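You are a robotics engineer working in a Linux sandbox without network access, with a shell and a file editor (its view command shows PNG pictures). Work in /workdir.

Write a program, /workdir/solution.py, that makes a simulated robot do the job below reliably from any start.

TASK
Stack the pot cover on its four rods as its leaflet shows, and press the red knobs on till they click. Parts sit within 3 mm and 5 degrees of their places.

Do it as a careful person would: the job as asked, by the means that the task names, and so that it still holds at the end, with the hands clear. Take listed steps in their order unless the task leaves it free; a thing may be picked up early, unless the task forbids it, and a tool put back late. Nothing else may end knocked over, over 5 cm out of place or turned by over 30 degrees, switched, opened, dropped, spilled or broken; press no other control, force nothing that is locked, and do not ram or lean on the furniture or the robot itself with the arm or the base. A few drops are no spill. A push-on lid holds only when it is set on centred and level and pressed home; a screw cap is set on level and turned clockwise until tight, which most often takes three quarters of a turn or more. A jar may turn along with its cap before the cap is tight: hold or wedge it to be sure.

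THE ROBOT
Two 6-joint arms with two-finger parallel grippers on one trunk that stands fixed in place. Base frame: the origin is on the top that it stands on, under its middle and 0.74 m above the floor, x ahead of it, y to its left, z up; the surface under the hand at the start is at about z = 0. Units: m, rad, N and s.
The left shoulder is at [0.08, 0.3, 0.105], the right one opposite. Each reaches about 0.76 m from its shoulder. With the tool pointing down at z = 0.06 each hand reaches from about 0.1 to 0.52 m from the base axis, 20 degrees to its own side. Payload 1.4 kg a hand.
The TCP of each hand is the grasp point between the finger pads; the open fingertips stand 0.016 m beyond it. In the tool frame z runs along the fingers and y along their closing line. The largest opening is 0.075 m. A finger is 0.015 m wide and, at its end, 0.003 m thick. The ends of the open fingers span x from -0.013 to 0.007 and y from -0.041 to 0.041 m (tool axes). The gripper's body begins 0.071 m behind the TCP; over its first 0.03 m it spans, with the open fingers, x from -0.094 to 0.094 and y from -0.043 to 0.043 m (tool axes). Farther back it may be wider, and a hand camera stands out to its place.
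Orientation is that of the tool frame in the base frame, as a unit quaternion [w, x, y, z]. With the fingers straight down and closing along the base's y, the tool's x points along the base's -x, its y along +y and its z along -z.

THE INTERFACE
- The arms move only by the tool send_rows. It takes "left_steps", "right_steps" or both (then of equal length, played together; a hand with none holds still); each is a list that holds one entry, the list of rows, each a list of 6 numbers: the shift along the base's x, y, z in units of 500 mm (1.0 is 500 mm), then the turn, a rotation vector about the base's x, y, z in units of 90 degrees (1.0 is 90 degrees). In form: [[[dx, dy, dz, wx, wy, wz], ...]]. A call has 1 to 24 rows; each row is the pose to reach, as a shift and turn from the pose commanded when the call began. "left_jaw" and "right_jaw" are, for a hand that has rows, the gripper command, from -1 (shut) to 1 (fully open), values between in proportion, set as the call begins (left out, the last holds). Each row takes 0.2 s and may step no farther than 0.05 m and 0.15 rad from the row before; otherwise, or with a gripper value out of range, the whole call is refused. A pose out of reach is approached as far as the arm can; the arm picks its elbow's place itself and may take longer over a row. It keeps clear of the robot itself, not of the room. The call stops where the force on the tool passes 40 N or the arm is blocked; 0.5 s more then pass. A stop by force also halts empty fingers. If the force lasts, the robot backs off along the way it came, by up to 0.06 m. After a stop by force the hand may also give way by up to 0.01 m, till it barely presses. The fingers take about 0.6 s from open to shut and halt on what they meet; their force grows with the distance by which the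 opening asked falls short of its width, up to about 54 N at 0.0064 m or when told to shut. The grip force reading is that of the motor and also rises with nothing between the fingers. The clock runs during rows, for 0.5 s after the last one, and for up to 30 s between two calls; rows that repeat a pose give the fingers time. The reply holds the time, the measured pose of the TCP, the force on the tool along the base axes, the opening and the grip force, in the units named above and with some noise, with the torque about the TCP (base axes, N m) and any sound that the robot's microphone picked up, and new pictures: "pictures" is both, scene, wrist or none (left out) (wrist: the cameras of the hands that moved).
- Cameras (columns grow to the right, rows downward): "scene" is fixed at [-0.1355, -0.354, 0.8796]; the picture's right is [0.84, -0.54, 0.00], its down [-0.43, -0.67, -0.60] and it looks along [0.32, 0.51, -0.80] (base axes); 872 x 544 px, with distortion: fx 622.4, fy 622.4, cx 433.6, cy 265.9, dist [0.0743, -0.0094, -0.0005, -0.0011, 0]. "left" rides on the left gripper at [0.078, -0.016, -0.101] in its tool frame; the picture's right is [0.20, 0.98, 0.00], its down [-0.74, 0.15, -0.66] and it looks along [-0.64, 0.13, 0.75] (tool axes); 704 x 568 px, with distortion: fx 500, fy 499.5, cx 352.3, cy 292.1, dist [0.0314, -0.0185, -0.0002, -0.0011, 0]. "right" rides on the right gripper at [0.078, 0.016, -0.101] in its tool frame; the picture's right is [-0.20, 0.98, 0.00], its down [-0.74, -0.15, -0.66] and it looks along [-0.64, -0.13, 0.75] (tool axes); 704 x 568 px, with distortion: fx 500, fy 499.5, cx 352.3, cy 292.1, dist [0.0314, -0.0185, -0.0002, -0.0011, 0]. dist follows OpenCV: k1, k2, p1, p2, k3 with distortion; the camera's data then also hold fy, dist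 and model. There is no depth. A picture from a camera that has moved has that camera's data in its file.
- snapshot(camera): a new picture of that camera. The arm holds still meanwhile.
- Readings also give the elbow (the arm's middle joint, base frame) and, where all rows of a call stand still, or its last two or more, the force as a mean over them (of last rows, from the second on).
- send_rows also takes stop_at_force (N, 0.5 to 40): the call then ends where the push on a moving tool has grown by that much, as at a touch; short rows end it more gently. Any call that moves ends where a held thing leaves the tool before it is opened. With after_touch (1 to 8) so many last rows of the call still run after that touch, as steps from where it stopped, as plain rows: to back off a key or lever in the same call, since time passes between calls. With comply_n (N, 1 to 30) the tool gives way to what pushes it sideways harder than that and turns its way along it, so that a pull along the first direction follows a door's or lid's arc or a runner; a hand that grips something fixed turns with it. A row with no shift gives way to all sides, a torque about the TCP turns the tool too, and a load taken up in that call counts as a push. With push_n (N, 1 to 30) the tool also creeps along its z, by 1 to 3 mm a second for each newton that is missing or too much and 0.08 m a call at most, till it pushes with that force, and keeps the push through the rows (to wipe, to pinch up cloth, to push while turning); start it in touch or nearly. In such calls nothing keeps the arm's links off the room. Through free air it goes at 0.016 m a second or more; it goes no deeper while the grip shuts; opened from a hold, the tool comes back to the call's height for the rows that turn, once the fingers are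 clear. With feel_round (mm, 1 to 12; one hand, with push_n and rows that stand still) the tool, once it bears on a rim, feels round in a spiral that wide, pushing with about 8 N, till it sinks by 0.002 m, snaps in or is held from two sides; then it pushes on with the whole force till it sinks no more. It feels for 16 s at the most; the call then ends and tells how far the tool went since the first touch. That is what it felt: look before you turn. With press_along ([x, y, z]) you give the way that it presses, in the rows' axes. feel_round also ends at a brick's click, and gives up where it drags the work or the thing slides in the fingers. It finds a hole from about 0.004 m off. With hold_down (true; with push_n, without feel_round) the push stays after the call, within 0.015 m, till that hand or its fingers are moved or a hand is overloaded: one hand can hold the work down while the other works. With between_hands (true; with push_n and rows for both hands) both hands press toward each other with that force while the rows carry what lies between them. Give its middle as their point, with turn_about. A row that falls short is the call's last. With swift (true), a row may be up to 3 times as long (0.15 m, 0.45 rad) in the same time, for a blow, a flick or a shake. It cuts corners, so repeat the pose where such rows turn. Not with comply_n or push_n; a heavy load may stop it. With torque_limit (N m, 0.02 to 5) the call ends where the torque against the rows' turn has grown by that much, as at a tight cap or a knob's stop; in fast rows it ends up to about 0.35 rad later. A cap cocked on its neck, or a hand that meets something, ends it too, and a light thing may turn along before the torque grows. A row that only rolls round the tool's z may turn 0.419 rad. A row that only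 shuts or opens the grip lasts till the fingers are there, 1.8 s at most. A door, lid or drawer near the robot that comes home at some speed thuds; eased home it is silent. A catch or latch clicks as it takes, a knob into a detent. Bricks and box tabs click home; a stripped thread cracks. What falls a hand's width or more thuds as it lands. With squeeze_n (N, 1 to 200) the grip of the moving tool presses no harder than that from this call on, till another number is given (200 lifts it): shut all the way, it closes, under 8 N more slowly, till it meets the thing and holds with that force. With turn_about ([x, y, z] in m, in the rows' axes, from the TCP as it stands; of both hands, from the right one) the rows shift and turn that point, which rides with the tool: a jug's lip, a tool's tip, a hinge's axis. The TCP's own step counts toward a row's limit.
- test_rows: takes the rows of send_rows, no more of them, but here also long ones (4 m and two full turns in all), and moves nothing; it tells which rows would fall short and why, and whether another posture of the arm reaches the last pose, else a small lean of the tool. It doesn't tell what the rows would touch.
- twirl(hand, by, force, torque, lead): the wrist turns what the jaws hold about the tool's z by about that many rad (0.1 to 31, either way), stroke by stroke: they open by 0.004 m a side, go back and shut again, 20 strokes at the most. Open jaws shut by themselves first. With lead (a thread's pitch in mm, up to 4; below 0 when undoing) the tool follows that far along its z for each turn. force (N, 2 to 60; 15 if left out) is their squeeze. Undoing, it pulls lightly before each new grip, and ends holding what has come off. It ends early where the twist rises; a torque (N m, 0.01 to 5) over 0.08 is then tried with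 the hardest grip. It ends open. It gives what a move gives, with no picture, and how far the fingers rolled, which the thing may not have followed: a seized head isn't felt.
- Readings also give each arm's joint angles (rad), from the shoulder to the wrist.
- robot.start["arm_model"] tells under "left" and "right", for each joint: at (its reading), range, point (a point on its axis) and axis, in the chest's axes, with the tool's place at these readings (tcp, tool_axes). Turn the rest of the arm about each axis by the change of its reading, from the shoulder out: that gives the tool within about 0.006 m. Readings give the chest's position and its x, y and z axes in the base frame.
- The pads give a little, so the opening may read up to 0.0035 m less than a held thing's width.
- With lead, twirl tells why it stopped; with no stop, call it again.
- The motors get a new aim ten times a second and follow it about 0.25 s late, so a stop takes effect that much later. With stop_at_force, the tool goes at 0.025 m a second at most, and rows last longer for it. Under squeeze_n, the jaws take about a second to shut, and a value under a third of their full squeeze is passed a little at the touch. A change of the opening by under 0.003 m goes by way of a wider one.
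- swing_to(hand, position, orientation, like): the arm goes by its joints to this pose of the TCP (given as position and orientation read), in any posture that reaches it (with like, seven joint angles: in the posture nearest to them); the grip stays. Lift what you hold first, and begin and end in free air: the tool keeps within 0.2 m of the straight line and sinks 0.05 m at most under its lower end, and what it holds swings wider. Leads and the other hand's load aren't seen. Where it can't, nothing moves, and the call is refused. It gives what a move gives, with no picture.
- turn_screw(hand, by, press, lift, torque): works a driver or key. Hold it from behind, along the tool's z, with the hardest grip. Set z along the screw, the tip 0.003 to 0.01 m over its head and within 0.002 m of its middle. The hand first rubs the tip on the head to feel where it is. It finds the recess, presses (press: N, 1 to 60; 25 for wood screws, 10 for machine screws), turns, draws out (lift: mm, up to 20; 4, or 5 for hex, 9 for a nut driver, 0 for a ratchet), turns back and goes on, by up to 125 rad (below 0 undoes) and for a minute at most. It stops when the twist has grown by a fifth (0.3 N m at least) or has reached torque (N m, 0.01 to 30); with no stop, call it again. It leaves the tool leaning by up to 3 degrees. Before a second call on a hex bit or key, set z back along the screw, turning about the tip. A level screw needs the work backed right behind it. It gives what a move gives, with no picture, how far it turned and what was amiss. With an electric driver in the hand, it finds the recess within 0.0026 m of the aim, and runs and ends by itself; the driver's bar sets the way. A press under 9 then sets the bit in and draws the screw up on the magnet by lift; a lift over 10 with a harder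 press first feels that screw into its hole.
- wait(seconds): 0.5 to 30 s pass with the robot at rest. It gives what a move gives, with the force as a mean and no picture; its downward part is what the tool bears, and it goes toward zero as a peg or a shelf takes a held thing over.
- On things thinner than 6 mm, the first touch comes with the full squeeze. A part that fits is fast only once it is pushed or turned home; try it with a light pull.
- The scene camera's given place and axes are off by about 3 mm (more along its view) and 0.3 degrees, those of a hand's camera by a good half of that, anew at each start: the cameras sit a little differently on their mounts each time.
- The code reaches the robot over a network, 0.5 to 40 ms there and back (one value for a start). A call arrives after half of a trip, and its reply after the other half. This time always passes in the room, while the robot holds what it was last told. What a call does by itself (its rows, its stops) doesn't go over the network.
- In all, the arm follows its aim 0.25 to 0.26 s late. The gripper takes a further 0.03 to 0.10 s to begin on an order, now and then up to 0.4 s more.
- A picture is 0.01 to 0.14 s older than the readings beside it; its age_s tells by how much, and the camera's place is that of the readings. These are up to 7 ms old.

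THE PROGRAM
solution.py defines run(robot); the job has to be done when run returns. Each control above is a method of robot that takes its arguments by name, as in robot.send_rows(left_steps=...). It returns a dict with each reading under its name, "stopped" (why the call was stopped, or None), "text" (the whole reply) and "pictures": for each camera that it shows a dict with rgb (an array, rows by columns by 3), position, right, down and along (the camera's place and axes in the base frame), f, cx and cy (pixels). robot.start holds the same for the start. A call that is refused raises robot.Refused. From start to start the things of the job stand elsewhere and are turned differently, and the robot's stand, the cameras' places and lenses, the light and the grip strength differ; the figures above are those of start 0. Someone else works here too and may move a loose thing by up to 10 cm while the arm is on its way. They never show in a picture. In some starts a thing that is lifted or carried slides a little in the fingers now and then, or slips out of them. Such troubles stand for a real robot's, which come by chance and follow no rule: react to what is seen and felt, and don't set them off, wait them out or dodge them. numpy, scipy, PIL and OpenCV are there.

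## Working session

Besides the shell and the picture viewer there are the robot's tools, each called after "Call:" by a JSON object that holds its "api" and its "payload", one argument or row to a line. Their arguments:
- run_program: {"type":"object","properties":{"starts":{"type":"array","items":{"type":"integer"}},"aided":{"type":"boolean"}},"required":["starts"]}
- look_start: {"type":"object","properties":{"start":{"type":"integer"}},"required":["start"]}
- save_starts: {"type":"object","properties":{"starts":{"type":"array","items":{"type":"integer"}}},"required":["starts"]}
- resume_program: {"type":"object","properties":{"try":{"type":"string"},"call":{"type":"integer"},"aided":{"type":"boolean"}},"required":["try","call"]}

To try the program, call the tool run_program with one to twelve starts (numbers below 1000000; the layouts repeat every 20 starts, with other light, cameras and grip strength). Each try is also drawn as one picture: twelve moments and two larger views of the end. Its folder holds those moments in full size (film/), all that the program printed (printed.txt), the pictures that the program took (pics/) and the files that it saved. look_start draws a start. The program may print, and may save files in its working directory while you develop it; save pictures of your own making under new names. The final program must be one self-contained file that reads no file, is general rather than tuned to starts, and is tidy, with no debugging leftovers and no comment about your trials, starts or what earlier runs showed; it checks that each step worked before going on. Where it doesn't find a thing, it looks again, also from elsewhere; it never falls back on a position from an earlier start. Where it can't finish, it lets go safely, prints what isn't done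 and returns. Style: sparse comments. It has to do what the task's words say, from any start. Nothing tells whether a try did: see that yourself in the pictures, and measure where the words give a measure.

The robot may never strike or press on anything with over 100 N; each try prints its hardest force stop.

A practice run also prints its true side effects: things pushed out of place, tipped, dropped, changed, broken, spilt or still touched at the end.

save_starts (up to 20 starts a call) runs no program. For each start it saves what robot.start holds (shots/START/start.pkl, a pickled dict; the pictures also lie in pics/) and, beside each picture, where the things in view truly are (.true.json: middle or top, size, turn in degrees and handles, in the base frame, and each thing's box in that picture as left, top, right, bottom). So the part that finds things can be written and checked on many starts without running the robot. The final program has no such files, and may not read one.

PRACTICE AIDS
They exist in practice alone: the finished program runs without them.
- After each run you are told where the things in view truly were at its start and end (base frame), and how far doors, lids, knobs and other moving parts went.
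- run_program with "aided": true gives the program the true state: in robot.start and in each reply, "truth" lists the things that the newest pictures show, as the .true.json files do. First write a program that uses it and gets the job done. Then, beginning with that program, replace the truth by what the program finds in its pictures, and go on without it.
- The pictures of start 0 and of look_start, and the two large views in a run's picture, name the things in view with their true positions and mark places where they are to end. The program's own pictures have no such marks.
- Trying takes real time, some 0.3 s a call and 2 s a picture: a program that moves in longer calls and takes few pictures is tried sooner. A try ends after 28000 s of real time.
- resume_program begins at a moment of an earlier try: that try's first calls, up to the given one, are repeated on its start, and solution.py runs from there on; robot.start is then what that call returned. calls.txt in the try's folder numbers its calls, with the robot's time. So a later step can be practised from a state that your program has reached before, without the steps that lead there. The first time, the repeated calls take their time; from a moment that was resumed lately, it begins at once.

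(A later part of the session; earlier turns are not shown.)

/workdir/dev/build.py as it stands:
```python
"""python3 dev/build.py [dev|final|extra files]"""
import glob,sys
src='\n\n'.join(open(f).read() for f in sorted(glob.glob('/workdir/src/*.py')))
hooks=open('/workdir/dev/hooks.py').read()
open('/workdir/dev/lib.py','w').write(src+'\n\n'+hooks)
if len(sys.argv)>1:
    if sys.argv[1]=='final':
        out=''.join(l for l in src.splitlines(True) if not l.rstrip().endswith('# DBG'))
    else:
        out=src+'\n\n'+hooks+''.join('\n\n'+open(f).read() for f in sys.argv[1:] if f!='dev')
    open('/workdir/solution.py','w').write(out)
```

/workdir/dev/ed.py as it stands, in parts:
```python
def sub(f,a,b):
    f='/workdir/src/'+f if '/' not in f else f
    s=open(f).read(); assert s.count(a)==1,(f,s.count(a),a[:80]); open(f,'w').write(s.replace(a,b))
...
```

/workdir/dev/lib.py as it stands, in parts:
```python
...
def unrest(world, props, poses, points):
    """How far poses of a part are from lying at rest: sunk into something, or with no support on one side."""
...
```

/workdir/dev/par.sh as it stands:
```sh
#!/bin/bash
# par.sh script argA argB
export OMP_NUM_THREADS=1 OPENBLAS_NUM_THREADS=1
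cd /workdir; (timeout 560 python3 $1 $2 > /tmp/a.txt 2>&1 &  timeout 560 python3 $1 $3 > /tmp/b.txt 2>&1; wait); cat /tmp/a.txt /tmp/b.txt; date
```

```bash
cd /workdir && bash dev/par.sh dev/mock.py "[41,10]" "[203,46]" | tail -30 | cut -c1-200; cat src/10_geom.py src/40_floor.py; sed -n 1,100p src/30_view.py
```

```text
  File "/workdir/dev/mock.py", line 63, in send_rows
    if s.rng.random()<.004: p=a.held;a.held=None;a.opening=0;s.scatter(p,a.pose[:2,3],.05,.5);W.loose.append(p);stopped='left';trace('SLIP')
                                                             ~~~~~~~~~^^^^^^^^^^^^^^^^^^^^^^^
  File "/workdir/dev/mock.py", line 22, in scatter
    p.pose=T;T=min(leanings(W,T,p.skin),key=lambda T:unrest(W,p,T[None],p.skin)[0]);P=carry(T,p.skin)
               ~~~^^^^^^^^^^^^^^^^^^^^^^^^^^^^^^^^^^^^^^^^^^^^^^^^^^^^^^^^^^^^^^^^^
  File "/workdir/dev/mock.py", line 22, in <lambda>
    p.pose=T;T=min(leanings(W,T,p.skin),key=lambda T:unrest(W,p,T[None],p.skin)[0]);P=carry(T,p.skin)
                                                     ~~~~~~^^^^^^^^^^^^^^^^^^^^
  File "/workdir/dev/lib.py", line 794, in unrest
    for box in [world.board()] + world.cover() + world.parts(world.loose) + props:
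               ~~~~~~~~~~~~~~~~~~~~~~~~~~~~~~~~~~~~~~~~~~~~~~~~~~~~~~~~~~~^~~~~~~
TypeError: can only concatenate list (not "Part") to list
Traceback (most recent call last):
  File "/workdir/dev/mock.py", line 104, in <module>
    M=Mock(seed,40<=seed<100 or seed>=200);install(M);t0=time.time();msgs=[]
  File "/workdir/dev/mock.py", line 13, in __init__
    p=Part(k,None);s.scatter(p,np.r_[.32,W.floor[1,3]],[.19,.38],.15);W.loose.append(p)
                   ~~~~~~~~~^^^^^^^^^^^^^^^^^^^^^^^^^^^^^^^^^^^^^^^^^
  File "/workdir/dev/mock.py", line 22, in scatter
    p.pose=T;T=min(leanings(W,T,p.skin),key=lambda T:unrest(W,p,T[None],p.skin)[0]);P=carry(T,p.skin)
               ~~~^^^^^^^^^^^^^^^^^^^^^^^^^^^^^^^^^^^^^^^^^^^^^^^^^^^^^^^^^^^^^^^^^
  File "/workdir/dev/mock.py", line 22, in <lambda>
    p.pose=T;T=min(leanings(W,T,p.skin),key=lambda T:unrest(W,p,T[None],p.skin)[0]);P=carry(T,p.skin)
                                                     ~~~~~~^^^^^^^^^^^^^^^^^^^^
  File "/workdir/dev/lib.py", line 794, in unrest
    for box in [world.board()] + world.cover() + world.parts(world.loose) + props:
               ~~~~~~~~~~~~~~~~~~~~~~~~~~~~~~~~~~~~~~~~~~~~~~~~~~~~~~~~~~~^~~~~~~
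TypeError: can only concatenate list (not "Part") to list
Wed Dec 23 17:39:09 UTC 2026
# ---------------------------------------------------------------- geometry

def unit(v):
    v = np.asarray(v, float)
    return v / np.maximum(np.linalg.norm(v, axis=-1, keepdims=True), 1e-12)


def shift(v):
    v = np.asarray(v, float)
    T = np.tile(np.eye(4), v.shape[:-1] + (1, 1))
    T[..., :3, 3] = v
    return T


def turn(w):
    w = np.asarray(w, float)
    T = np.tile(np.eye(4), w.shape[:-1] + (1, 1))
    T[..., :3, :3] = Rotation.from_rotvec(w.reshape(-1, 3)).as_matrix().reshape(w.shape + (3,))
    return T


def about(axis, angle):
    K = np.zeros((4, 4))
    K[:3, :3] = [[0, -axis[2], axis[1]], [axis[2], 0, -axis[0]], [-axis[1], axis[0], 0]]
    angle = np.asarray(angle, float)[..., None, None]
    return np.eye(4) + np.sin(angle) * K + (1 - np.cos(angle)) * (K @ K)


def inv(T):
    return np.linalg.inv(T)


def carry(T, points):
    return np.asarray(points) @ np.swapaxes(T[..., :3, :3], -1, -2) + T[..., None, :3, 3]


def nudged(T, d):
    """T shifted by d[:3] and turned about its own origin by d[3:], in the outer axes."""
    out = turn(d[..., 3:]) @ T
    out[..., :3, 3] = T[..., :3, 3] + d[..., :3]
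    return out


def gap(A, B):
    """The nudge that takes A to B."""
    R = B[..., :3, :3] @ np.swapaxes(A[..., :3, :3], -1, -2)
    w = Rotation.from_matrix(R.reshape(-1, 3, 3)).as_rotvec().reshape(R.shape[:-1])
    return np.concatenate([B[..., :3, 3] - A[..., :3, 3], w], -1)


def apart(A, B):
    return np.linalg.norm(A[..., :3, 3] - B[..., :3, 3], axis=-1)


def angle_between(a, b):
    return np.arccos(np.clip(np.sum(unit(a) * unit(b), -1), -1, 1))


class Box:
    def __init__(self, pose, half):
        self.pose = pose
        self.half = np.asarray(half, float)

    @classmethod
    def spanning(cls, low, high, frame=np.eye(4)):
        low, high = np.array(low, float), np.array(high, float)
        return cls(frame @ shift((low + high) / 2), np.abs(high - low) / 2)

    def corners(self):
        return carry(self.pose, np.array(list(itertools.product((-1, 1), repeat=3))) * self.half)

    def distance(self, points):
        pose = self.pose.astype(points.dtype)
        d = np.abs((points - pose[:3, 3]) @ pose[:3, :3]) - self.half.astype(points.dtype)
        out = np.maximum(d, 0)
        inner = np.maximum(np.maximum(d[..., 0], d[..., 1]), d[..., 2])
        return np.sqrt(np.einsum('...i,...i', out, out)) + np.minimum(inner, 0)


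FACES = np.array([[0, 1, 3, 2], [4, 5, 7, 6], [0, 1, 5, 4], [2, 3, 7, 6], [0, 2, 6, 4], [1, 3, 7, 5]])


def hidden_by(solids, eye, points, pad=0.0):
    """Which points lie behind one of the solids, each given by eight corners like a box's."""
    if not len(solids) or not len(points):
        return np.zeros(len(points), bool)
    solids = np.asarray(solids)
    quad = solids[:, FACES]
    normal = unit(np.cross(quad[:, :, 2] - quad[:, :, 0], quad[:, :, 3] - quad[:, :, 1]))
    outward = quad.mean(2) - solids.mean(1)[:, None]
    normal *= np.sign(np.sum(normal * outward, -1))[..., None]
    room = (np.sum(normal * (quad.mean(2) - eye), -1) + pad)[..., None]
    rate = normal @ (points - eye).T
    rate = np.where(np.abs(rate) < 1e-12, 1e-12, rate)
    enter = np.where(rate < 0, room / rate, -np.inf).max(1)
    leave = np.where(rate > 0, room / rate, np.inf).min(1)
    reach = 1 - 0.001 / np.linalg.norm(points - eye, axis=1)
    return ((enter < leave) & (enter > 0) & (enter < reach)).any(0)
# ---------------------------------------------------------------- the cover's floor

def flat_edges():
    near, far, top = BRACKET
    edges = [segment([s * GROOVE, -FLOOR_HALF, FLOOR_TOP], [s * GROOVE, FLOOR_HALF, FLOOR_TOP], 26, DARK_LINE)
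             for s in (-1, 1)]
    for c, d in zip(CORNERS, np.roll(CORNERS, 1, 0)):
        edges.append(segment([*c * FLOOR_HALF, FLOOR_TOP], [*d * FLOOR_HALF, FLOOR_TOP], 30))
        edges.append(segment([*BOARD_MIDDLE + c * BOARD_HALF, BOARD_TOP],
                             [*BOARD_MIDDLE + d * BOARD_HALF, BOARD_TOP], 90 if c[0] == d[0] else 40))
        for way in (1, -1):
            a, b, e = (c * np.array(p)[::way] for p in ([far, far], [far, near], [FLOOR_HALF + 0.002, near]))
            edges += [segment([*a, top], [*b, top], 6), segment([*b, top], [*e, top], 2)]
    return np.vstack(edges)


SIGHTED = 0.42
FLAT_EDGES = flat_edges()
FLOOR_BOX = Box.spanning([-FLOOR_HALF, -FLOOR_HALF, -0.05], [FLOOR_HALF, FLOOR_HALF, FLOOR_TOP])
ROD_BOXES = [Box.spanning([*c * ROD_SPAN - ROD_RADIUS, 0], [*c * ROD_SPAN + ROD_RADIUS, ROD_TOP])
             for c in CORNERS]
FLOOR_SOLIDS = np.array([box.corners() for box in [FLOOR_BOX] + ROD_BOXES])


def floor_outline(eye):
    edges = [FLAT_EDGES[~hidden_by(FLOOR_SOLIDS, eye, FLAT_EDGES[:, :3])]]
    for c in CORNERS * ROD_SPAN:
        toward = unit(eye[:2] - c)
        s = min(ROD_RADIUS / np.linalg.norm(eye[:2] - c), 0.99)
        for side in (-1, 1):
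            e = c + ROD_RADIUS * (s * toward + side * np.sqrt(1 - s * s) * toward[::-1] * [-1, 1])
            edges.append(segment([*e, FLOOR_TOP + 0.003], [*e, ROD_TOP - 0.005], 22))
        edges.append(ring([*c, ROD_TOP], ROD_TIP_RADIUS, 8))
    return np.vstack(edges)


class Plan:
    """A grid over the table, to lay pictures flat on."""

    def __init__(self, cell, low=(0.0, -0.72), high=(0.66, 0.72)):
        self.cell, self.low = cell, np.array(low)
        axes = [np.arange(a, b, cell) for a, b in zip(low, high)]
        self.xy = np.stack(np.meshgrid(*axes, indexing='ij'), -1)

    def flatten(self, view, image, z):
        points = np.dstack([self.xy, np.full(self.xy.shape[:2], z)])
        return sample(image, view.project(points)), view.frames(points, 3)

    def along(self, values, offsets):
        """For each cell, the mean of the values at these offsets from it."""
        cells = np.round(np.asarray(offsets) / self.cell).astype(int)
        r = np.abs(cells).max()
        padded = np.pad(values, r)
        h, w = values.shape
        return sum(padded[r + i:r + i + h, r + j:r + j + w] for i, j in cells) / len(cells)


def find_floor(view):
    """Looks for a light square on a dark board on a light table. Gives the evidence for it and its pose."""
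    plan = Plan(0.004)
    red = cv2.GaussianBlur(np.log(view.image[..., 0] + 10), (0, 0), 1.0)
    layers = []
    for z, middle, half, way in ((FLOOR_TOP, 0, FLOOR_HALF, -1), (BOARD_TOP, BOARD_MIDDLE, BOARD_HALF, 1)):
        flat, inside = plan.flatten(view, red, z)
        slope = np.stack(np.gradient(cv2.GaussianBlur(flat, (0, 0), 1.0)), -1) * inside[..., None]
        layers.append((way * slope, middle, half))
    found = []
    for yaw in np.arange(-24, 25, 2) * DEG:
        R = about(Z, yaw)[:2, :2]
        score = 0
        for slope, middle, half in layers:
            for c, d in zip(CORNERS, np.roll(CORNERS, 1, 0)):
                rise = np.clip(slope @ (R @ (c + d) / 2) / 0.12, -0.3, 1)
                score = score + plan.along(rise, (middle + np.linspace(c, d, 24) * half) @ R.T)
        best = np.unravel_index(score.argmax(), score.shape)
        found.append((score[best], shift([*plan.xy[best], 0]) @ about(Z, yaw)))
    cov = np.diag([0.01, 0.01, 0.003, 0.003, 0.003, 0.03]) ** 2
    fits = [Fit([view], floor_outline, pose, pose, cov + view.doubt(pose[:3, 3]),
                np.maximum(np.array([10, 7, 5, 3, 2, 1]) * view.scale(pose[:3, 3]) / 1000, 2))
            for _, pose in sorted(found, key=lambda f: -f[0])[:3]]
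    best = max(fits, key=lambda fit: fit.match)
    floor = shift([*best.pose[:2, 3], 0]) @ about(Z, np.arctan2(best.pose[1, 0], best.pose[0, 0]))
    return (best.match - 0.3) * best.count, floor


def locate_camera(view, floor, cov, solids=()):
    """Corrects the view's pose by the floor's edges. Gives the pose seen and its information, or None."""
    expected = view.pose
    frame = inv(expected) @ floor

    def outline(eye):
        eye = carry(inv(frame), [eye])[0]
        edges = floor_outline(eye)
        covered = hidden_by(solids, carry(floor, [eye])[0], carry(floor, edges[:, :3]), 0.001)
        return placed(frame, edges[~covered])

    edges, _ = edges_in_view(view, outline, expected)
    if len(edges) < 60:
        return None
    depth = np.median(np.linalg.norm(edges[:, :3] - view.eye, axis=1))
    doubt = view.focal[0] * np.sqrt(np.trace(cov[3:, 3:]) + np.trace(cov[:3, :3]) / depth ** 2)
    starts, reaches = [expected], (5, 3, 2, 2)
    if doubt > 3:
        axis, found = expected[:3, 2], []
        rolls = int(2.5 * np.sqrt(axis @ cov[3:, 3:] @ axis) / 0.03)
        for roll in np.arange(-rolls, rolls + 1) * 0.03:
            rolled = nudged(expected, np.r_[0, 0, 0, roll * axis])
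            edges, _ = edges_in_view(view, outline, rolled)
            middle = view.project(edges[:, :3]).mean(0)
            for score, move in view.best_shifts(edges, min(2.5 * doubt + 6, 110)):
                swing = np.cross(view.rays(middle), view.rays(middle + move))
                found.append((score, nudged(rolled, np.r_[0, 0, 0, swing])))
        starts += [pose for _, pose in sorted(found, key=lambda f: -f[0])[:4 if rolls else 1]]
        reaches = (14, 10, 8, 6, 4, 3, 2, 2) if rolls else (8, 6, 4, 3, 2, 2)
    fit = max((Fit([view], outline, start, expected, 4 * cov, reaches) for start in starts), key=lambda f: f.match)
    random = np.random.default_rng(0)
    for k in range(24 if fit.match < 0.6 else 8 * (doubt > 3)):
        start = fit.jolted(random, 4 * cov, (500, 3000)[k % 2])
        fit = max(fit, Fit([view], outline, start, expected, 4 * cov, (6, 4, 3, 2, 2)), key=lambda f: f.match)
    view.floor_match = fit.match
    if fit.match < SIGHTED or fit.count < 60:
        return None
    view.pose = expected @ inv(fit.pose) @ expected
    unbiased = np.linalg.solve(fit.information + np.eye(6), fit.pull)
    return nudged(view.pose, -unbiased), fit.information
# ---------------------------------------------------------------- pictures and edge fitting

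STEP, DARK_LINE, RED_STEP = range(3)


def given_pose(picture):
    u, _, v = np.linalg.svd(np.array([picture['right'], picture['down'], picture['along']]).T)
    T = shift(picture['position'])
    T[:3, :3] = u @ v
    return T


def sample(image, uv, method=cv2.INTER_LINEAR):
    flat = np.clip(uv, -1e4, 1e4).astype(np.float32).reshape(-1, 2)
    padded = np.pad(flat, ((0, 512 - len(flat) % 512), (0, 0))).reshape(-1, 512, 2)
    out = cv2.remap(image, padded, None, method, borderMode=cv2.BORDER_REPLICATE)
    return out.reshape((-1,) + image.shape[2:])[:len(flat)].reshape(uv.shape[:-1] + image.shape[2:])


class View:
    """An undistorted picture, its camera's pose and the robot's solids that stand in the way."""

    def __init__(self, picture, pose, cov, robot):
        self.focal = np.array([picture['f'], picture.get('fy', picture['f'])])
        self.centre = np.array([picture['cx'], picture['cy']])
        rgb = np.asarray(picture['rgb'], np.uint8)
        self.size = np.array(rgb.shape[1::-1])
        K = np.array([[self.focal[0], 0, self.centre[0]], [0, self.focal[1], self.centre[1]], [0, 0, 1]])
        dist = np.array(picture.get('dist', np.zeros(5)), float)
        maps = cv2.initUndistortRectifyMap(K, dist, None, K, rgb.shape[1::-1], cv2.CV_32FC1)
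        flat = cv2.remap(rgb.astype(np.float32), *maps, cv2.INTER_CUBIC, borderMode=cv2.BORDER_REPLICATE)
        self.image = cv2.GaussianBlur(np.clip(flat, 0, 255), (0, 0), 0.7)
        self.colours, self.board_grey = self.image, 0
        self.given = given_pose(picture)
        self.pose = self.given if pose is None else pose
        self.cov, self.robot = cov, robot
        self.floor_match = np.nan
        self.glimpses = []
        self._directions = None

    @property
    def eye(self):
        return self.pose[:3, 3]

    def project(self, points):
        local = (points - self.eye) @ self.pose[:3, :3]
        return local[..., :2] / np.maximum(local[..., 2:], 1e-3) * self.focal + self.centre

    def rays(self, uv):
        xy = (np.asarray(uv, float) - self.centre) / self.focal
        return unit(np.concatenate([xy, np.ones_like(xy[..., :1])], -1) @ self.pose[:3, :3].T)

    def at_height(self, uv, z):
        ray = self.rays(uv)
        return self.eye + ray * (z - self.eye[2]) / np.minimum(ray[..., 2:], -1e-3)

    def scale(self, point):
        """Pixels per metre at a point."""
        return self.focal[0] / max((point - self.eye) @ self.pose[:3, 2], 0.03)

    def doubt(self, point):
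        """Covariance that the camera's uncertain pose lends to a thing at a point."""
        lever = np.eye(6)
        lever[:3, 3:] = np.cross(np.eye(3), point - self.eye).T
        return lever @ self.cov @ lever.T

    def frames(self, points, border=5):
        uv = self.project(points)
        ahead = (points - self.eye) @ self.pose[:3, 2] > 0.02
        return ahead & ((uv > border) & (uv < self.size - 1 - border)).all(-1)

    def shows(self, points, solids=(), pad=0.002):
        seen = self.frames(points)
        seen[seen] = ~hidden_by(self.robot, self.eye, points[seen], pad)
        seen[seen] = ~hidden_by(solids, self.eye, points[seen])
        return seen

    def normals(self, edges):
        uv = self.project(edges[:, :3])
        along = unit(self.project(edges[:, :3] + 1e-4 * edges[:, 3:6]) - uv)
        return uv, along[:, ::-1] * [1, -1]

    def directions(self):
        """For eight directions, how near each pixel of the halved picture is to such an edge."""
        if self._directions is None:
            small = np.sqrt(cv2.pyrDown(self.image) + 10)
            gx, gy = (cv2.Sobel(small, cv2.CV_32F, *d) / 8 for d in ((1, 0), (0, 1)))
            xx, yy, xy = (gx * gx).sum(2), (gy * gy).sum(2), (gx * gy).sum(2)
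            power = xx + yy + 1e-6
            maps = []
            for a in np.arange(8) * np.pi / 8:
                c, s = np.cos(a), np.sin(a)
                share = (c * c * xx + s * s * yy + 2 * c * s * xy) / power
                edge = (share ** 6 * power / (power + 0.08)).astype(np.float32)
                maps.append(cv2.GaussianBlur(edge, (0, 0), 1.3) - cv2.blur(edge, (21, 21)) / 2)
            self._directions = np.array(maps)
        return self._directions

    def best_shifts(self, edges, reach, count=3):
        """The shifts in the picture, up to reach pixels, that lay the edges best on its own."""
```

```bash
cd /workdir/dev && python3 - <<'E'
from ed import *
sub('40_floor.py',"        self.cell, self.low = cell, np.array(low)\n","        self.cell = cell\n")
sub('/workdir/dev/mock.py',"unrest(W,p,T[None],p.skin)","unrest(W,[],T[None],p.skin)")
E
cd .. && grep -n "unrest\|as_ball" dev/mock.py | cut -c1-160; python3 dev/build.py && python3 dev/build.py final && bash dev/par.sh dev/mock.py "[41,10]" "[203,46]" | tail -30 | cut -c1-260
```

```text
22:            p.pose=T;T=min(leanings(W,T,p.skin),key=lambda T:unrest(W,p,T[None],p.skin)[0]);P=carry(T,p.skin)
24:            if unrest(W,p,T[None],p.skin)[0]<.002 and min(b.distance(P).min() for b in boxes)>.012 and min(np.linalg.norm(T[:2,3]-a.chain.base[:2]) for a in 
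  File "/workdir/dev/mock.py", line 63, in send_rows
    if s.rng.random()<.004: p=a.held;a.held=None;a.opening=0;s.scatter(p,a.pose[:2,3],.05,.5);W.loose.append(p);stopped='left';trace('SLIP')
                                                             ~~~~~~~~~^^^^^^^^^^^^^^^^^^^^^^^
  File "/workdir/dev/mock.py", line 22, in scatter
    p.pose=T;T=min(leanings(W,T,p.skin),key=lambda T:unrest(W,p,T[None],p.skin)[0]);P=carry(T,p.skin)
               ~~~^^^^^^^^^^^^^^^^^^^^^^^^^^^^^^^^^^^^^^^^^^^^^^^^^^^^^^^^^^^^^^^^^
  File "/workdir/dev/mock.py", line 22, in <lambda>
    p.pose=T;T=min(leanings(W,T,p.skin),key=lambda T:unrest(W,p,T[None],p.skin)[0]);P=carry(T,p.skin)
                                                     ~~~~~~^^^^^^^^^^^^^^^^^^^^
  File "/workdir/dev/lib.py", line 794, in unrest
    for box in [world.board()] + world.cover() + world.parts(world.loose) + props:
               ~~~~~~~~~~~~~~~~~~~~~~~~~~~~~~~~~~~~~~~~~~~~~~~~~~~~~~~~~~~^~~~~~~
TypeError: can only concatenate list (not "Part") to list
Traceback (most recent call last):
  File "/workdir/dev/mock.py", line 104, in <module>
    M=Mock(seed,40<=seed<100 or seed>=200);install(M);t0=time.time();msgs=[]
  File "/workdir/dev/mock.py", line 13, in __init__
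    p=Part(k,None);s.scatter(p,np.r_[.32,W.floor[1,3]],[.19,.38],.15);W.loose.append(p)
                   ~~~~~~~~~^^^^^^^^^^^^^^^^^^^^^^^^^^^^^^^^^^^^^^^^^
  File "/workdir/dev/mock.py", line 22, in scatter
    p.pose=T;T=min(leanings(W,T,p.skin),key=lambda T:unrest(W,p,T[None],p.skin)[0]);P=carry(T,p.skin)
               ~~~^^^^^^^^^^^^^^^^^^^^^^^^^^^^^^^^^^^^^^^^^^^^^^^^^^^^^^^^^^^^^^^^^
  File "/workdir/dev/mock.py", line 22, in <lambda>
    p.pose=T;T=min(leanings(W,T,p.skin),key=lambda T:unrest(W,p,T[None],p.skin)[0]);P=carry(T,p.skin)
                                                     ~~~~~~^^^^^^^^^^^^^^^^^^^^
  File "/workdir/dev/lib.py", line 794, in unrest
    for box in [world.board()] + world.cover() + world.parts(world.loose) + props:
               ~~~~~~~~~~~~~~~~~~~~~~~~~~~~~~~~~~~~~~~~~~~~~~~~~~~~~~~~~~~^~~~~~~
TypeError: can only concatenate list (not "Part") to list
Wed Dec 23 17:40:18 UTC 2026Traceback (most recent call last):
  File "<stdin>", line 3, in <module>
  File "/workdir/dev/ed.py", line 3, in sub
    s=open(f).read(); assert s.count(a)==1,(f,s.count(a),a[:80]); open(f,'w').write(s.replace(a,b))
                             ^^^^^^^^^^^^^
AssertionError: ('/workdir/dev/mock.py', 2, 'unrest(W,p,T[None],p.skin)')
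```

```bash
cd /workdir && sed -i 's/unrest(W,p,T\[None\]/unrest(W,[],T[None]/' dev/mock.py && python3 dev/build.py && python3 dev/build.py final && bash dev/par.sh dev/mock.py "[41,10]" "[203,46]" | tail -30 | cut -c1-260
```

```text
41 10 sim 321 cpu 30 pics 71 [] ['the knob has left the fingers.']
10 10 sim 389 cpu 37 pics 77 [] []
203 10 sim 363 cpu 25 pics 74 [] []
46 10 sim 408 cpu 47 pics 83 ['touch -5'] ['the blue slat has left the fingers.', 'the knob has left the fingers.']
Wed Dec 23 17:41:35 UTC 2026
```

Call:
{"api": "run_program", "payload": {
  "starts": [212,213,214,215,216,217,218,219,220,221,224,230],
  "aided": false
}}

```text
start 212: the program ran to its end; ended at 575 s after 287 calls; force stops 2, the hardest at 42 N; side effects: none; picture: runs/021_start212/film.png
truly, at the start (base frame, m): yellow slat middle [0.178, -0.039, 0.015], turned 92.0 degrees; yellow slat middle [0.462, -0.489, 0.027], turned -135.0 degrees; blue slat middle [0.458, 0.044, 0.027], turned -94.0 degrees; blue slat middle [0.427, -0.321, 0.027], turned 137.0 degrees; white slat middle [0.213, 0.181, 0.027], turned -177.0 degrees; white slat middle [0.247, -0.351, 0.027], turned -73.0 degrees; post knob middle [0.145, 0.114, 0.013], turned 171.0 degrees; post knob middle [0.174, -0.214, 0.014], turned -169.0 degrees; post knob middle [0.345, -0.494, 0.026], turned -47.0 degrees; post knob middle [0.166, -0.154, 0.014], turned 106.0 degrees; slat board middle [0.36, -0.15, 0.01], turned -90.0 degrees; pot cover floor middle [0.315, -0.15, 0.071], turned -90.0 degrees; pot cover leaflet middle [0.642, -0.174, 0.133], turned -90.0 degrees
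truly, at the end (base frame, m): yellow slat middle [0.379, -0.149, 0.043], turned 90.0 degrees; yellow slat middle [0.252, -0.149, 0.043], turned -90.0 degrees; blue slat middle [0.315, -0.085, 0.073], turned 180.0 degrees; blue slat middle [0.315, -0.213, 0.073], turned -180.0 degrees; white slat middle [0.379, -0.149, 0.103], turned -90.0 degrees; white slat middle [0.251, -0.149, 0.103], turned 90.0 degrees; post knob middle [0.379, -0.085, 0.132], turned -151.0 degrees; post knob middle [0.251, -0.213, 0.132], turned 85.0 degrees; post knob middle [0.251, -0.085, 0.132], turned 79.0 degrees; post knob middle [0.379, -0.213, 0.132], turned -136.0 degrees; pot cover floor middle [0.315, -0.149, 0.071], turned -90.0 degrees; slat board middle [0.36, -0.15, 0.01], turned -90.0 degrees
Trouble: the knob does not seem to be home.
The pot cover is stacked.

start 213: the program ran to its end; ended at 516 s after 247 calls; force stops 0; side effects: none; picture: runs/021_start213/film.png
truly, at the start (base frame, m): yellow slat middle [0.395, 0.075, 0.027], turned 0.0 degrees; yellow slat middle [0.209, -0.303, 0.027], turned -2.0 degrees; blue slat middle [0.179, 0.158, 0.015], turned -88.0 degrees; blue slat middle [0.296, -0.473, 0.027], turned -157.0 degrees; white slat middle [0.395, 0.01, 0.027], turned 0.0 degrees; white slat middle [0.485, -0.457, 0.027], turned 160.0 degrees; post knob middle [0.161, 0.012, 0.014], turned 43.0 degrees; post knob middle [0.462, -0.078, 0.026], turned 12.0 degrees; post knob middle [0.439, -0.13, 0.026], turned -103.0 degrees; post knob middle [0.168, -0.193, 0.014], turned 129.0 degrees; slat board middle [0.36, -0.15, 0.01], turned -90.0 degrees; pot cover floor middle [0.315, -0.15, 0.071], turned -90.0 degrees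; pot cover leaflet middle [0.647, -0.098, 0.133], turned -92.0 degrees
truly, at the end (base frame, m): yellow slat middle [0.251, -0.15, 0.043], turned 90.0 degrees; yellow slat middle [0.38, -0.149, 0.043], turned 90.0 degrees; blue slat middle [0.315, -0.087, 0.073], turned 180.0 degrees; blue slat middle [0.315, -0.214, 0.073], turned 180.0 degrees; white slat middle [0.379, -0.15, 0.103], turned 90.0 degrees; white slat middle [0.251, -0.15, 0.103], turned -90.0 degrees; post knob middle [0.251, -0.086, 0.132], turned 66.0 degrees; post knob middle [0.379, -0.086, 0.132], turned 103.0 degrees; post knob middle [0.251, -0.214, 0.132], turned -72.0 degrees; post knob middle [0.379, -0.214, 0.132], turned -111.0 degrees; pot cover floor middle [0.315, -0.15, 0.071], turned -90.0 degrees; slat board middle [0.36, -0.15, 0.01], turned -90.0 degrees
The pot cover is stacked.

start 214: the program ran to its end; ended at 501 s after 247 calls; force stops 0; side effects: none; picture: runs/021_start214/film.png
truly, at the start (base frame, m): yellow slat middle [0.178, 0.096, 0.02], turned -87.0 degrees; yellow slat middle [0.483, -0.487, 0.027], turned 144.0 degrees; blue slat middle [0.358, 0.208, 0.027], turned 162.0 degrees; blue slat middle [0.164, -0.433, 0.022], turned -115.0 degrees; white slat middle [0.439, 0.025, 0.027], turned -121.0 degrees; white slat middle [0.421, -0.287, 0.027], turned 1.0 degrees; post knob middle [0.324, -0.007, 0.026], turned 62.0 degrees; post knob middle [0.153, -0.218, 0.013], turned 21.0 degrees; post knob middle [0.348, -0.389, 0.026], turned -68.0 degrees; post knob middle [0.156, -0.081, 0.014], turned 103.0 degrees; slat board middle [0.36, -0.15, 0.01], turned -90.0 degrees; pot cover floor middle [0.315, -0.15, 0.071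], turned -90.0 degrees; pot cover leaflet middle [0.643, -0.123, 0.133], turned -93.0 degrees
truly, at the end (base frame, m): yellow slat middle [0.378, -0.151, 0.043], turned -90.0 degrees; yellow slat middle [0.25, -0.151, 0.043], turned -90.0 degrees; blue slat middle [0.315, -0.085, 0.073], turned -180.0 degrees; blue slat middle [0.314, -0.214, 0.073], turned 0.0 degrees; white slat middle [0.379, -0.15, 0.103], turned -90.0 degrees; white slat middle [0.251, -0.151, 0.103], turned 90.0 degrees; post knob middle [0.379, -0.086, 0.132], turned -18.0 degrees; post knob middle [0.251, -0.214, 0.132], turned 96.0 degrees; post knob middle [0.379, -0.214, 0.132], turned -46.0 degrees; post knob middle [0.251, -0.086, 0.132], turned 93.0 degrees; pot cover floor middle [0.315, -0.15, 0.071], turned -90.0 degrees; slat board middle [0.36, -0.15, 0.01], turned -90.0 degrees
Trouble: the white slat is no longer where it was seen.
Trouble: the knob is not where it was seen.
The pot cover is stacked.

start 215: the program ran to its end; ended at 545 s after 259 calls; force stops 0; side effects: none; picture: runs/021_start215/film.png
truly, at the start (base frame, m): yellow slat middle [0.434, -0.224, 0.027], turned -115.0 degrees; blue slat middle [0.353, 0.497, 0.027], turned 25.0 degrees; blue slat middle [0.278, -0.171, 0.027], turned 10.0 degrees; white slat middle [0.337, -0.012, 0.027], turned -7.0 degrees; white slat middle [0.434, -0.102, 0.027], turned -175.0 degrees; post knob middle [0.414, 0.313, 0.026], turned -101.0 degrees; post knob middle [0.332, 0.329, 0.026], turned 116.0 degrees; post knob middle [0.161, -0.089, 0.014], turned 176.0 degrees; post knob middle [0.448, 0.041, 0.026], turned 74.0 degrees; slat board middle [0.36, 0.15, 0.01], turned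 -90.0 degrees; pot cover floor middle [0.315, 0.15, 0.071], turned -90.0 degrees; pot cover leaflet middle [0.631, 0.184, 0.133], turned -90.0 degrees
truly, at the end (base frame, m): yellow slat middle [0.379, 0.151, 0.043], turned 90.0 degrees; yellow slat middle [0.251, 0.149, 0.043], turned -90.0 degrees; blue slat middle [0.314, 0.215, 0.073], turned 0.0 degrees; blue slat middle [0.314, 0.086, 0.073], turned 0.0 degrees; white slat middle [0.251, 0.15, 0.103], turned -90.0 degrees; white slat middle [0.379, 0.15, 0.103], turned 90.0 degrees; post knob middle [0.251, 0.086, 0.132], turned 163.0 degrees; post knob middle [0.379, 0.086, 0.132], turned 33.0 degrees; post knob middle [0.379, 0.214, 0.132], turned -124.0 degrees; post knob middle [0.251, 0.214, 0.132], turned 57.0 degrees; pot cover floor middle [0.315, 0.15, 0.071], turned -90.0 degrees; slat board middle [0.36, 0.15, 0.01], turned -90.0 degrees
Trouble: the white slat has left the fingers.
Trouble: a move of the left arm stopped in row 3 (left hand): the held thing left the tool; the commanded pose is now the measured one.
The pot cover is stacked.

start 216: the program ran to its end; ended at 537 s after 251 calls; force stops 0; side effects: none; picture: runs/021_start216/film.png
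truly, at the start (base frame, m): yellow slat middle [0.395, 0.225, 0.027], turned 0.0 degrees; yellow slat middle [0.384, -0.25, 0.027], turned 171.0 degrees; blue slat middle [0.382, 0.335, 0.027], turned 62.0 degrees; blue slat middle [0.462, -0.045, 0.027], turned 88.0 degrees; white slat middle [0.166, 0.173, 0.015], turned -76.0 degrees; white slat middle [0.423, -0.378, 0.027], turned 27.0 degrees; post knob middle [0.468, 0.298, 0.026], turned -103.0 degrees; post knob middle [0.26, 0.331, 0.026], turned -70.0 degrees; post knob middle [0.274, -0.32, 0.026], turned -111.0 degrees; post knob middle [0.166, -0.237, 0.014], turned -154.0 degrees; slat board middle [0.36, 0.0, 0.01], turned -90.0 degrees; pot cover floor middle [0.315, 0.0, 0.071], turned -90.0 degrees; pot cover leaflet middle [0.646, 0.003, 0.133], turned -88.0 degrees
truly, at the end (base frame, m): yellow slat middle [0.251, -0.001, 0.043], turned -90.0 degrees; yellow slat middle [0.379, -0.001, 0.043], turned -90.0 degrees; blue slat middle [0.315, 0.065, 0.073], turned 0.0 degrees; blue slat middle [0.314, -0.064, 0.073], turned 0.0 degrees; white slat middle [0.379, 0.0, 0.103], turned -90.0 degrees; white slat middle [0.25, -0.001, 0.103], turned 90.0 degrees; post knob middle [0.379, 0.064, 0.132], turned 178.0 degrees; post knob middle [0.251, 0.064, 0.132], turned 149.0 degrees; post knob middle [0.251, -0.064, 0.132], turned -5.0 degrees; post knob middle [0.379, -0.064, 0.132], turned 143.0 degrees
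Trouble: the blue slat has left the fingers.
Trouble: the knob is not where it was seen.
The pot cover is stacked.

start 217: the program ran to its end; ended at 668 s after 307 calls; force stops 0; side effects: none; picture: runs/021_start217/film.png
truly, at the start (base frame, m): yellow slat middle [0.461, 0.134, 0.027], turned 100.0 degrees; yellow slat middle [0.415, -0.501, 0.027], turned -102.0 degrees; blue slat middle [0.336, 0.181, 0.027], turned -24.0 degrees; blue slat middle [0.395, -0.31, 0.027], turned 0.0 degrees; white slat middle [0.395, 0.01, 0.027], turned 0.0 degrees; white slat middle [0.172, -0.466, 0.023], turned -121.0 degrees; post knob middle [0.129, -0.034, 0.012], turned 49.0 degrees; post knob middle [0.168, 0.087, 0.014], turned -156.0 degrees; post knob middle [0.287, -0.486, 0.026], turned -83.0 degrees; slat board middle [0.36, -0.15, 0.01], turned -90.0 degrees; pot cover floor middle [0.315, -0.15, 0.071], turned -90.0 degrees; pot cover leaflet middle [0.641, -0.12, 0.133], turned -92.0 degrees
truly, at the end (base frame, m): yellow slat middle [0.379, -0.149, 0.043], turned 90.0 degrees; yellow slat middle [0.252, -0.15, 0.043], turned 90.0 degrees; blue slat middle [0.316, -0.085, 0.073], turned 0.0 degrees; blue slat middle [0.316, -0.215, 0.073], turned 0.0 degrees; white slat middle [0.251, -0.149, 0.103], turned -90.0 degrees; white slat middle [0.38, -0.15, 0.103], turned 90.0 degrees; post knob middle [0.251, -0.214, 0.132], turned 127.0 degrees; post knob middle [0.379, -0.086, 0.132], turned -84.0 degrees; post knob middle [0.251, -0.086, 0.132], turned 53.0 degrees; post knob middle [0.379, -0.214, 0.132], turned 6.0 degrees; pot cover floor middle [0.315, -0.15, 0.071], turned -90.0 degrees; slat board middle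 [0.36, -0.15, 0.01], turned -90.0 degrees
Trouble: the knob is no longer where it was seen.
The pot cover is stacked.

start 218: the program ran to its end; ended at 522 s after 260 calls; force stops 0; side effects: none; picture: runs/021_start218/film.png
truly, at the start (base frame, m): yellow slat middle [0.395, 0.175, 0.027], turned 0.0 degrees; yellow slat middle [0.166, -0.128, 0.022], turned -120.0 degrees; blue slat middle [0.302, 0.286, 0.027], turned -155.0 degrees; blue slat middle [0.468, -0.275, 0.027], turned -100.0 degrees; white slat middle [0.484, 0.041, 0.027], turned 96.0 degrees; white slat middle [0.311, -0.424, 0.027], turned -164.0 degrees; post knob middle [0.163, 0.155, 0.014], turned 100.0 degrees; post knob middle [0.416, 0.249, 0.026], turned -4.0 degrees; post knob middle [0.165, 0.113, 0.013], turned -30.0 degrees; post knob middle [0.285, -0.354, 0.026], turned 87.0 degrees; slat board middle [0.36, -0.05, 0.01], turned -90.0 degrees; pot cover floor middle [0.315, -0.05, 0.071], turned -90.0 degrees; pot cover leaflet middle [0.638, -0.038, 0.133], turned -92.0 degrees
truly, at the end (base frame, m): yellow slat middle [0.38, -0.049, 0.043], turned -90.0 degrees; yellow slat middle [0.251, -0.049, 0.043], turned -90.0 degrees; blue slat middle [0.316, 0.014, 0.073], turned 180.0 degrees; blue slat middle [0.316, -0.114, 0.073], turned 180.0 degrees; white slat middle [0.378, -0.05, 0.103], turned 90.0 degrees; white slat middle [0.252, -0.05, 0.103], turned -90.0 degrees; post knob middle [0.251, 0.014, 0.132], turned 123.0 degrees; post knob middle [0.251, -0.114, 0.132], turned -73.0 degrees; post knob middle [0.379, 0.014, 0.132], turned 43.0 degrees; post knob middle [0.379, -0.114, 0.132], turned 144.0 degrees
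Trouble: the white slat does not seem to be home.
The pot cover is stacked.

start 219: the program ran to its end; ended at 587 s after 281 calls; force stops 0; side effects: none; picture: runs/021_start219/film.png
truly, at the start (base frame, m): yellow slat middle [0.441, 0.235, 0.027], turned -121.0 degrees; yellow slat middle [0.196, -0.284, 0.027], turned 120.0 degrees; blue slat middle [0.296, 0.296, 0.027], turned -149.0 degrees; blue slat middle [0.382, -0.359, 0.027], turned -7.0 degrees; white slat middle [0.42, 0.093, 0.027], turned 20.0 degrees; white slat middle [0.369, -0.219, 0.027], turned 126.0 degrees; post knob middle [0.125, 0.184, 0.013], turned 82.0 degrees; post knob middle [0.183, -0.142, 0.018], turned -6.0 degrees; post knob middle [0.457, -0.101, 0.026], turned 147.0 degrees; post knob middle [0.205, -0.023, 0.026], turned 18.0 degrees; slat board middle [0.36, -0.05, 0.01], turned -90.0 degrees; pot cover floor middle [0.315, -0.05, 0.071], turned -90.0 degrees; pot cover leaflet middle [0.646, -0.099, 0.133], turned -88.0 degrees
truly, at the end (base frame, m): yellow slat middle [0.251, -0.05, 0.043], turned 90.0 degrees; yellow slat middle [0.38, -0.051, 0.043], turned -90.0 degrees; blue slat middle [0.315, 0.014, 0.073], turned 180.0 degrees; blue slat middle [0.316, -0.115, 0.073], turned 0.0 degrees; white slat middle [0.25, -0.051, 0.103], turned -90.0 degrees; white slat middle [0.379, -0.051, 0.103], turned -90.0 degrees; post knob middle [0.379, 0.014, 0.132], turned 47.0 degrees; post knob middle [0.379, -0.114, 0.132], turned -136.0 degrees; post knob middle [0.251, 0.014, 0.132], turned 149.0 degrees; post knob middle [0.251, -0.114, 0.132], turned 131.0 degrees
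The pot cover is stacked.

start 220: the program ran to its end; ended at 637 s after 296 calls; force stops 0; side effects: none; picture: runs/021_start220/film.png
truly, at the start (base frame, m): yellow slat middle [0.337, 0.317, 0.027], turned -137.0 degrees; yellow slat middle [0.434, -0.162, 0.027], turned -10.0 degrees; blue slat middle [0.44, 0.449, 0.027], turned -175.0 degrees; blue slat middle [0.156, -0.073, 0.023], turned -162.0 degrees; white slat middle [0.142, 0.444, 0.014], turned -75.0 degrees; white slat middle [0.228, -0.197, 0.027], turned 179.0 degrees; post knob middle [0.343, 0.528, 0.026], turned 127.0 degrees; post knob middle [0.204, 0.092, 0.026], turned 9.0 degrees; post knob middle [0.133, 0.003, 0.012], turned 141.0 degrees; post knob middle [0.445, -0.09, 0.026], turned -92.0 degrees; slat board middle [0.36, 0.15, 0.01], turned -90.0 degrees; pot cover floor middle [0.315, 0.15, 0.071], turned -90.0 degrees; pot cover leaflet middle [0.632, 0.117, 0.133], turned -90.0 degrees
truly, at the end (base frame, m): yellow slat middle [0.379, 0.15, 0.043], turned 90.0 degrees; yellow slat middle [0.25, 0.149, 0.043], turned 90.0 degrees; blue slat middle [0.315, 0.086, 0.073], turned 180.0 degrees; blue slat middle [0.315, 0.214, 0.073], turned 0.0 degrees; white slat middle [0.378, 0.15, 0.103], turned 90.0 degrees; white slat middle [0.25, 0.15, 0.103], turned 90.0 degrees; post knob middle [0.25, 0.086, 0.132], turned -2.0 degrees; post knob middle [0.379, 0.214, 0.132], turned -93.0 degrees; post knob middle [0.251, 0.214, 0.132], turned -18.0 degrees; post knob middle [0.378, 0.086, 0.132], turned -118.0 degrees; pot cover floor middle [0.315, 0.15, 0.071], turned -90.0 degrees; slat board middle [0.36, 0.15, 0.01], turned -90.0 degrees
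Trouble: the white slat has left the fingers.
Trouble: the white slat has left the fingers.
Trouble: the place for the knob does not suit any more.
The pot cover is stacked.

start 221: the program ran to its end; ended at 484 s after 225 calls; force stops 0; side effects: none; picture: runs/021_start221/film.png
truly, at the start (base frame, m): yellow slat middle [0.181, 0.12, 0.015], turned -91.0 degrees; yellow slat middle [0.413, -0.538, 0.026], turned 86.0 degrees; blue slat middle [0.432, 0.234, 0.027], turned 90.0 degrees; blue slat middle [0.395, -0.31, 0.027], turned 0.0 degrees; white slat middle [0.269, 0.034, 0.027], turned 85.0 degrees; white slat middle [0.395, -0.375, 0.027], turned 0.0 degrees; post knob middle [0.449, 0.076, 0.026], turned 81.0 degrees; post knob middle [0.207, -0.166, 0.026], turned -95.0 degrees; post knob middle [0.207, -0.32, 0.026], turned 104.0 degrees; post knob middle [0.258, -0.364, 0.026], turned 97.0 degrees; slat board middle [0.36, -0.15, 0.01], turned -90.0 degrees; pot cover floor middle [0.315, -0.15, 0.071], turned -90.0 degrees; pot cover leaflet middle [0.643, -0.091, 0.133], turned -93.0 degrees
truly, at the end (base frame, m): yellow slat middle [0.378, -0.15, 0.043], turned -90.0 degrees; yellow slat middle [0.25, -0.15, 0.043], turned -90.0 degrees; blue slat middle [0.315, -0.086, 0.073], turned 180.0 degrees; blue slat middle [0.314, -0.214, 0.073], turned 0.0 degrees; white slat middle [0.379, -0.151, 0.103], turned 90.0 degrees; white slat middle [0.25, -0.15, 0.103], turned 90.0 degrees; post knob middle [0.379, -0.086, 0.132], turned 115.0 degrees; post knob middle [0.251, -0.214, 0.132], turned -1.0 degrees; post knob middle [0.379, -0.214, 0.132], turned 50.0 degrees; post knob middle [0.251, -0.086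, 0.132], turned -120.0 degrees; pot cover floor middle [0.315, -0.15, 0.071], turned -90.0 degrees; slat board middle [0.36, -0.15, 0.01], turned -90.0 degrees
Trouble: the white slat is no longer where it was seen.
The pot cover is stacked.

start 224: the program ran to its end; ended at 774 s after 328 calls; force stops 0; side effects: none; picture: runs/021_start224/film.png
truly, at the start (base frame, m): yellow slat middle [0.395, 0.175, 0.027], turned 0.0 degrees; yellow slat middle [0.417, -0.442, 0.024], turned 170.0 degrees; blue slat middle [0.401, 0.087, 0.027], turned 21.0 degrees; blue slat middle [0.241, -0.352, 0.027], turned -8.0 degrees; white slat middle [0.401, 0.326, 0.027], turned -146.0 degrees; white slat middle [0.317, -0.202, 0.027], turned 5.0 degrees; post knob middle [0.165, 0.116, 0.014], turned -67.0 degrees; post knob middle [0.183, -0.203, 0.014], turned -47.0 degrees; post knob middle [0.461, -0.138, 0.026], turned 179.0 degrees; slat board middle [0.36, -0.05, 0.01], turned -90.0 degrees; pot cover floor middle [0.315, -0.05, 0.071], turned -90.0 degrees; pot cover leaflet middle [0.638, -0.07, 0.133], turned -89.0 degrees
truly, at the end (base frame, m): yellow slat middle [0.251, -0.049, 0.043], turned -90.0 degrees; yellow slat middle [0.38, -0.051, 0.043], turned -90.0 degrees; blue slat middle [0.315, -0.114, 0.073], turned 0.0 degrees; blue slat middle [0.315, 0.013, 0.073], turned 0.0 degrees; white slat middle [0.379, -0.05, 0.103], turned 90.0 degrees; white slat middle [0.25, -0.05, 0.103], turned 90.0 degrees; post knob middle [0.251, 0.014, 0.132], turned -140.0 degrees; post knob middle [0.118, 0.315, 0.013], turned 0.0 degrees; post knob middle [0.379, -0.114, 0.132], turned 25.0 degrees; post knob middle [0.251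, -0.114, 0.132], turned -122.0 degrees; pot cover floor middle [0.315, -0.05, 0.071], turned -90.0 degrees; slat board middle [0.36, -0.05, 0.01], turned -90.0 degrees
Trouble: the blue slat is not where it was seen.
Trouble: the fingers met something on their way to the knob.
Trouble: no way was found to bring a knob to its place.
Trouble: the grip missed the knob.
Trouble: the grip missed the knob.
Trouble: no way was found to bring a knob to its place.
Trouble: no way was found to bring a knob to its place.
Trouble: no way was found to bring a knob to its place.
Trouble: no way was found to bring a knob to its place.
Trouble: no way was found to bring a knob to its place.
Trouble: no way was found to bring a knob to its place.
Trouble: no way was found to bring a knob to its place.
Trouble: no way was found to bring a knob to its place.
Trouble: no way was found to bring a knob to its place.
Trouble: no way was found to bring a knob to its place.
Trouble: no way was found to bring a knob to its place.
Trouble: no way was found to bring a knob to its place.
Trouble: no way was found to bring a knob to its place.
Trouble: no way was found to bring a knob to its place.
Trouble: no way was found to bring a knob to its place.
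Trouble: no way was found to bring a knob to its place.
Not done: still to be put on: knob.

start 230: the program ran to its end; ended at 684 s after 313 calls; force stops 0; side effects: none; picture: runs/021_start230/film.png
truly, at the start (base frame, m): yellow slat middle [0.395, 0.075, 0.027], turned 0.0 degrees; yellow slat middle [0.409, -0.48, 0.027], turned 65.0 degrees; blue slat middle [0.328, 0.165, 0.027], turned -25.0 degrees; blue slat middle [0.463, -0.197, 0.027], turned -97.0 degrees; white slat middle [0.346, -0.022, 0.027], turned 164.0 degrees; white slat middle [0.141, -0.373, 0.014], turned -108.0 degrees; post knob middle [0.216, 0.152, 0.026], turned 148.0 degrees; post knob middle [0.203, -0.067, 0.026], turned 82.0 degrees; post knob middle [0.141, -0.032, 0.013], turned 121.0 degrees; post knob middle [0.139, -0.207, 0.013], turned 36.0 degrees; slat board middle [0.36, -0.15, 0.01], turned -90.0 degrees; pot cover floor middle [0.315, -0.15, 0.071], turned -90.0 degrees; pot cover leaflet middle [0.636, -0.152, 0.133], turned -90.0 degrees
truly, at the end (base frame, m): yellow slat middle [0.38, -0.15, 0.043], turned 90.0 degrees; yellow slat middle [0.252, -0.15, 0.043], turned -90.0 degrees; blue slat middle [0.316, -0.086, 0.073], turned 0.0 degrees; blue slat middle [0.316, -0.214, 0.073], turned 180.0 degrees; white slat middle [0.251, -0.149, 0.103], turned 90.0 degrees; white slat middle [0.379, -0.151, 0.103], turned 90.0 degrees; post knob middle [0.251, -0.086, 0.132], turned 162.0 degrees; post knob middle [0.379, -0.214, 0.132], turned -155.0 degrees; post knob middle [0.251, -0.214, 0.132], turned 140.0 degrees; post knob middle [0.379, -0.086, 0.132], turned -139.0 degrees; pot cover floor middle [0.315, -0.15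, 0.071], turned -90.0 degrees; slat board middle [0.36, -0.15, 0.01], turned -90.0 degrees
Trouble: the fingers met something on their way to the white slat.
The pot cover is stacked.
```

```bash
cd /workdir; cp solution.py /tmp/final_v3.py; cp -r src /tmp/src_v3; ls runs/021_start224 runs/021_start224/pics | head -130 | tr '\n' ' '; sed -n '200,290p' runs/021_start224/calls.txt | cut -c1-200
```

```text
runs/021_start224: calls.txt film film.png pics printed.txt solution.py  runs/021_start224/pics: 000_left.json 000_left.png 000_right.json 000_right.png 000_scene.json 000_scene.png 001_scene.json 001_scene.png 004_scene.json 004_scene.png 007_left.json 007_left.png 011_left.json 011_left.png 014_left.json 014_left.png 018_left.json 018_left.png 022_right.json 022_right.png 026_right.json 026_right.png 029_right.json 029_right.png 033_right.json 033_right.png 036_right.json 036_right.png 039_right.json 039_right.png 041_right.json 041_right.png 046_left.json 046_left.png 049_left.json 049_left.png 056_left.json 056_left.png 058_left.json 058_left.png 060_left.json 060_left.png 068_left.json 068_left.png 072_right.json 072_right.png 074_right.json 074_right.png 081_right.json 081_right.png 083_right.json 083_right.png 085_right.json 085_right.png 093_right.json 093_right.png 097_right.json 097_right.png 099_right.json 099_right.png 102_right.json 102_right.png 108_right.json 108_right.png 110_right.json 110_right.png 113_right.json 113_right.png 118_right.json 118_right.png 120_scene.json 120_scene.png 122_right.json 122_right.png 124_right.json 124_right.png 131_right.json 131_right.png 133_right.json 133_right.png 135_right.json 135_right.png 145_right.json 145_right.png 147_right.json 147_right.png 149_right.json 149_right.png 157_right.json 157_right.png 159_right.json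 159_right.png 161_right.json 161_right.png 169_right.json 169_right.png 172_left.json 172_left.png 174_left.json 174_left.png 181_left.json 181_left.png 183_left.json 183_left.png 185_left.json 185_left.png 191_left.json 191_left.png 193_left.json 193_left.png 196_left.json 196_left.png 202_left.json 202_left.png 204_left.json 204_left.png 206_left.json 206_left.png 214_left.json 214_left.png 218_right.json 200 466.4 s send_rows
201 467.2 s send_rows
202 468.0 s send_rows
203 469.8 s send_rows
204 470.5 s send_rows
205 471.7 s send_rows
206 472.6 s send_rows
207 473.8 s send_rows
208 474.5 s send_rows
209 479.1 s send_rows
210 479.9 s send_rows
211 482.5 s send_rows
212 483.2 s send_rows
213 484.4 s send_rows
214 486.2 s send_rows
215 487.6 s send_rows
216 489.1 s send_rows
217 492.3 s send_rows
218 493.0 s send_rows
219 494.8 s send_rows
220 495.5 s send_rows
221 496.4 s send_rows
222 497.1 s send_rows
223 498.8 s send_rows
224 499.5 s send_rows
225 500.2 s send_rows
226 500.9 s send_rows
227 502.2 s send_rows
228 503.1 s send_rows
229 504.2 s send_rows
230 505.0 s send_rows
231 508.6 s send_rows
232 509.3 s send_rows
233 511.5 s send_rows
234 514.2 s send_rows
235 514.9 s send_rows
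236 515.7 s send_rows
237 516.4 s send_rows
238 517.7 s send_rows
239 518.6 s send_rows
240 522.6 s send_rows
241 525.9 s send_rows
242 529.1 s send_rows
243 532.0 s send_rows
244 532.8 s send_rows
245 536.8 s send_rows
246 539.7 s send_rows
247 545.0 s send_rows
248 545.7 s send_rows
249 551.8 s send_rows
250 552.5 s send_rows
251 555.7 s send_rows
252 558.6 s send_rows
253 559.4 s send_rows
254 563.4 s send_rows
255 566.4 s send_rows
256 571.6 s send_rows
257 572.3 s send_rows
258 578.5 s send_rows
259 579.2 s send_rows
260 582.4 s send_rows
261 585.3 s send_rows
262 586.0 s send_rows
263 590.1 s send_rows
264 593.0 s send_rows
265 598.3 s send_rows
266 599.0 s send_rows
267 605.1 s send_rows
268 608.3 s send_rows
269 611.2 s send_rows
270 611.9 s send_rows
271 616.0 s send_rows
272 618.9 s send_rows
273 624.1 s send_rows
274 624.8 s send_rows
275 631.0 s send_rows
276 634.1 s send_rows
277 637.1 s send_rows
278 637.9 s send_rows
279 640.1 s send_rows
280 640.8 s send_rows
281 641.6 s send_rows
282 643.4 s send_rows
283 644.3 s send_rows
284 645.2 s send_rows
285 646.7 s send_rows
286 648.8 s send_rows
287 649.5 s send_rows
288 655.1 s send_rows
289 659.0 s send_rows
290 659.7 s send_rows
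```

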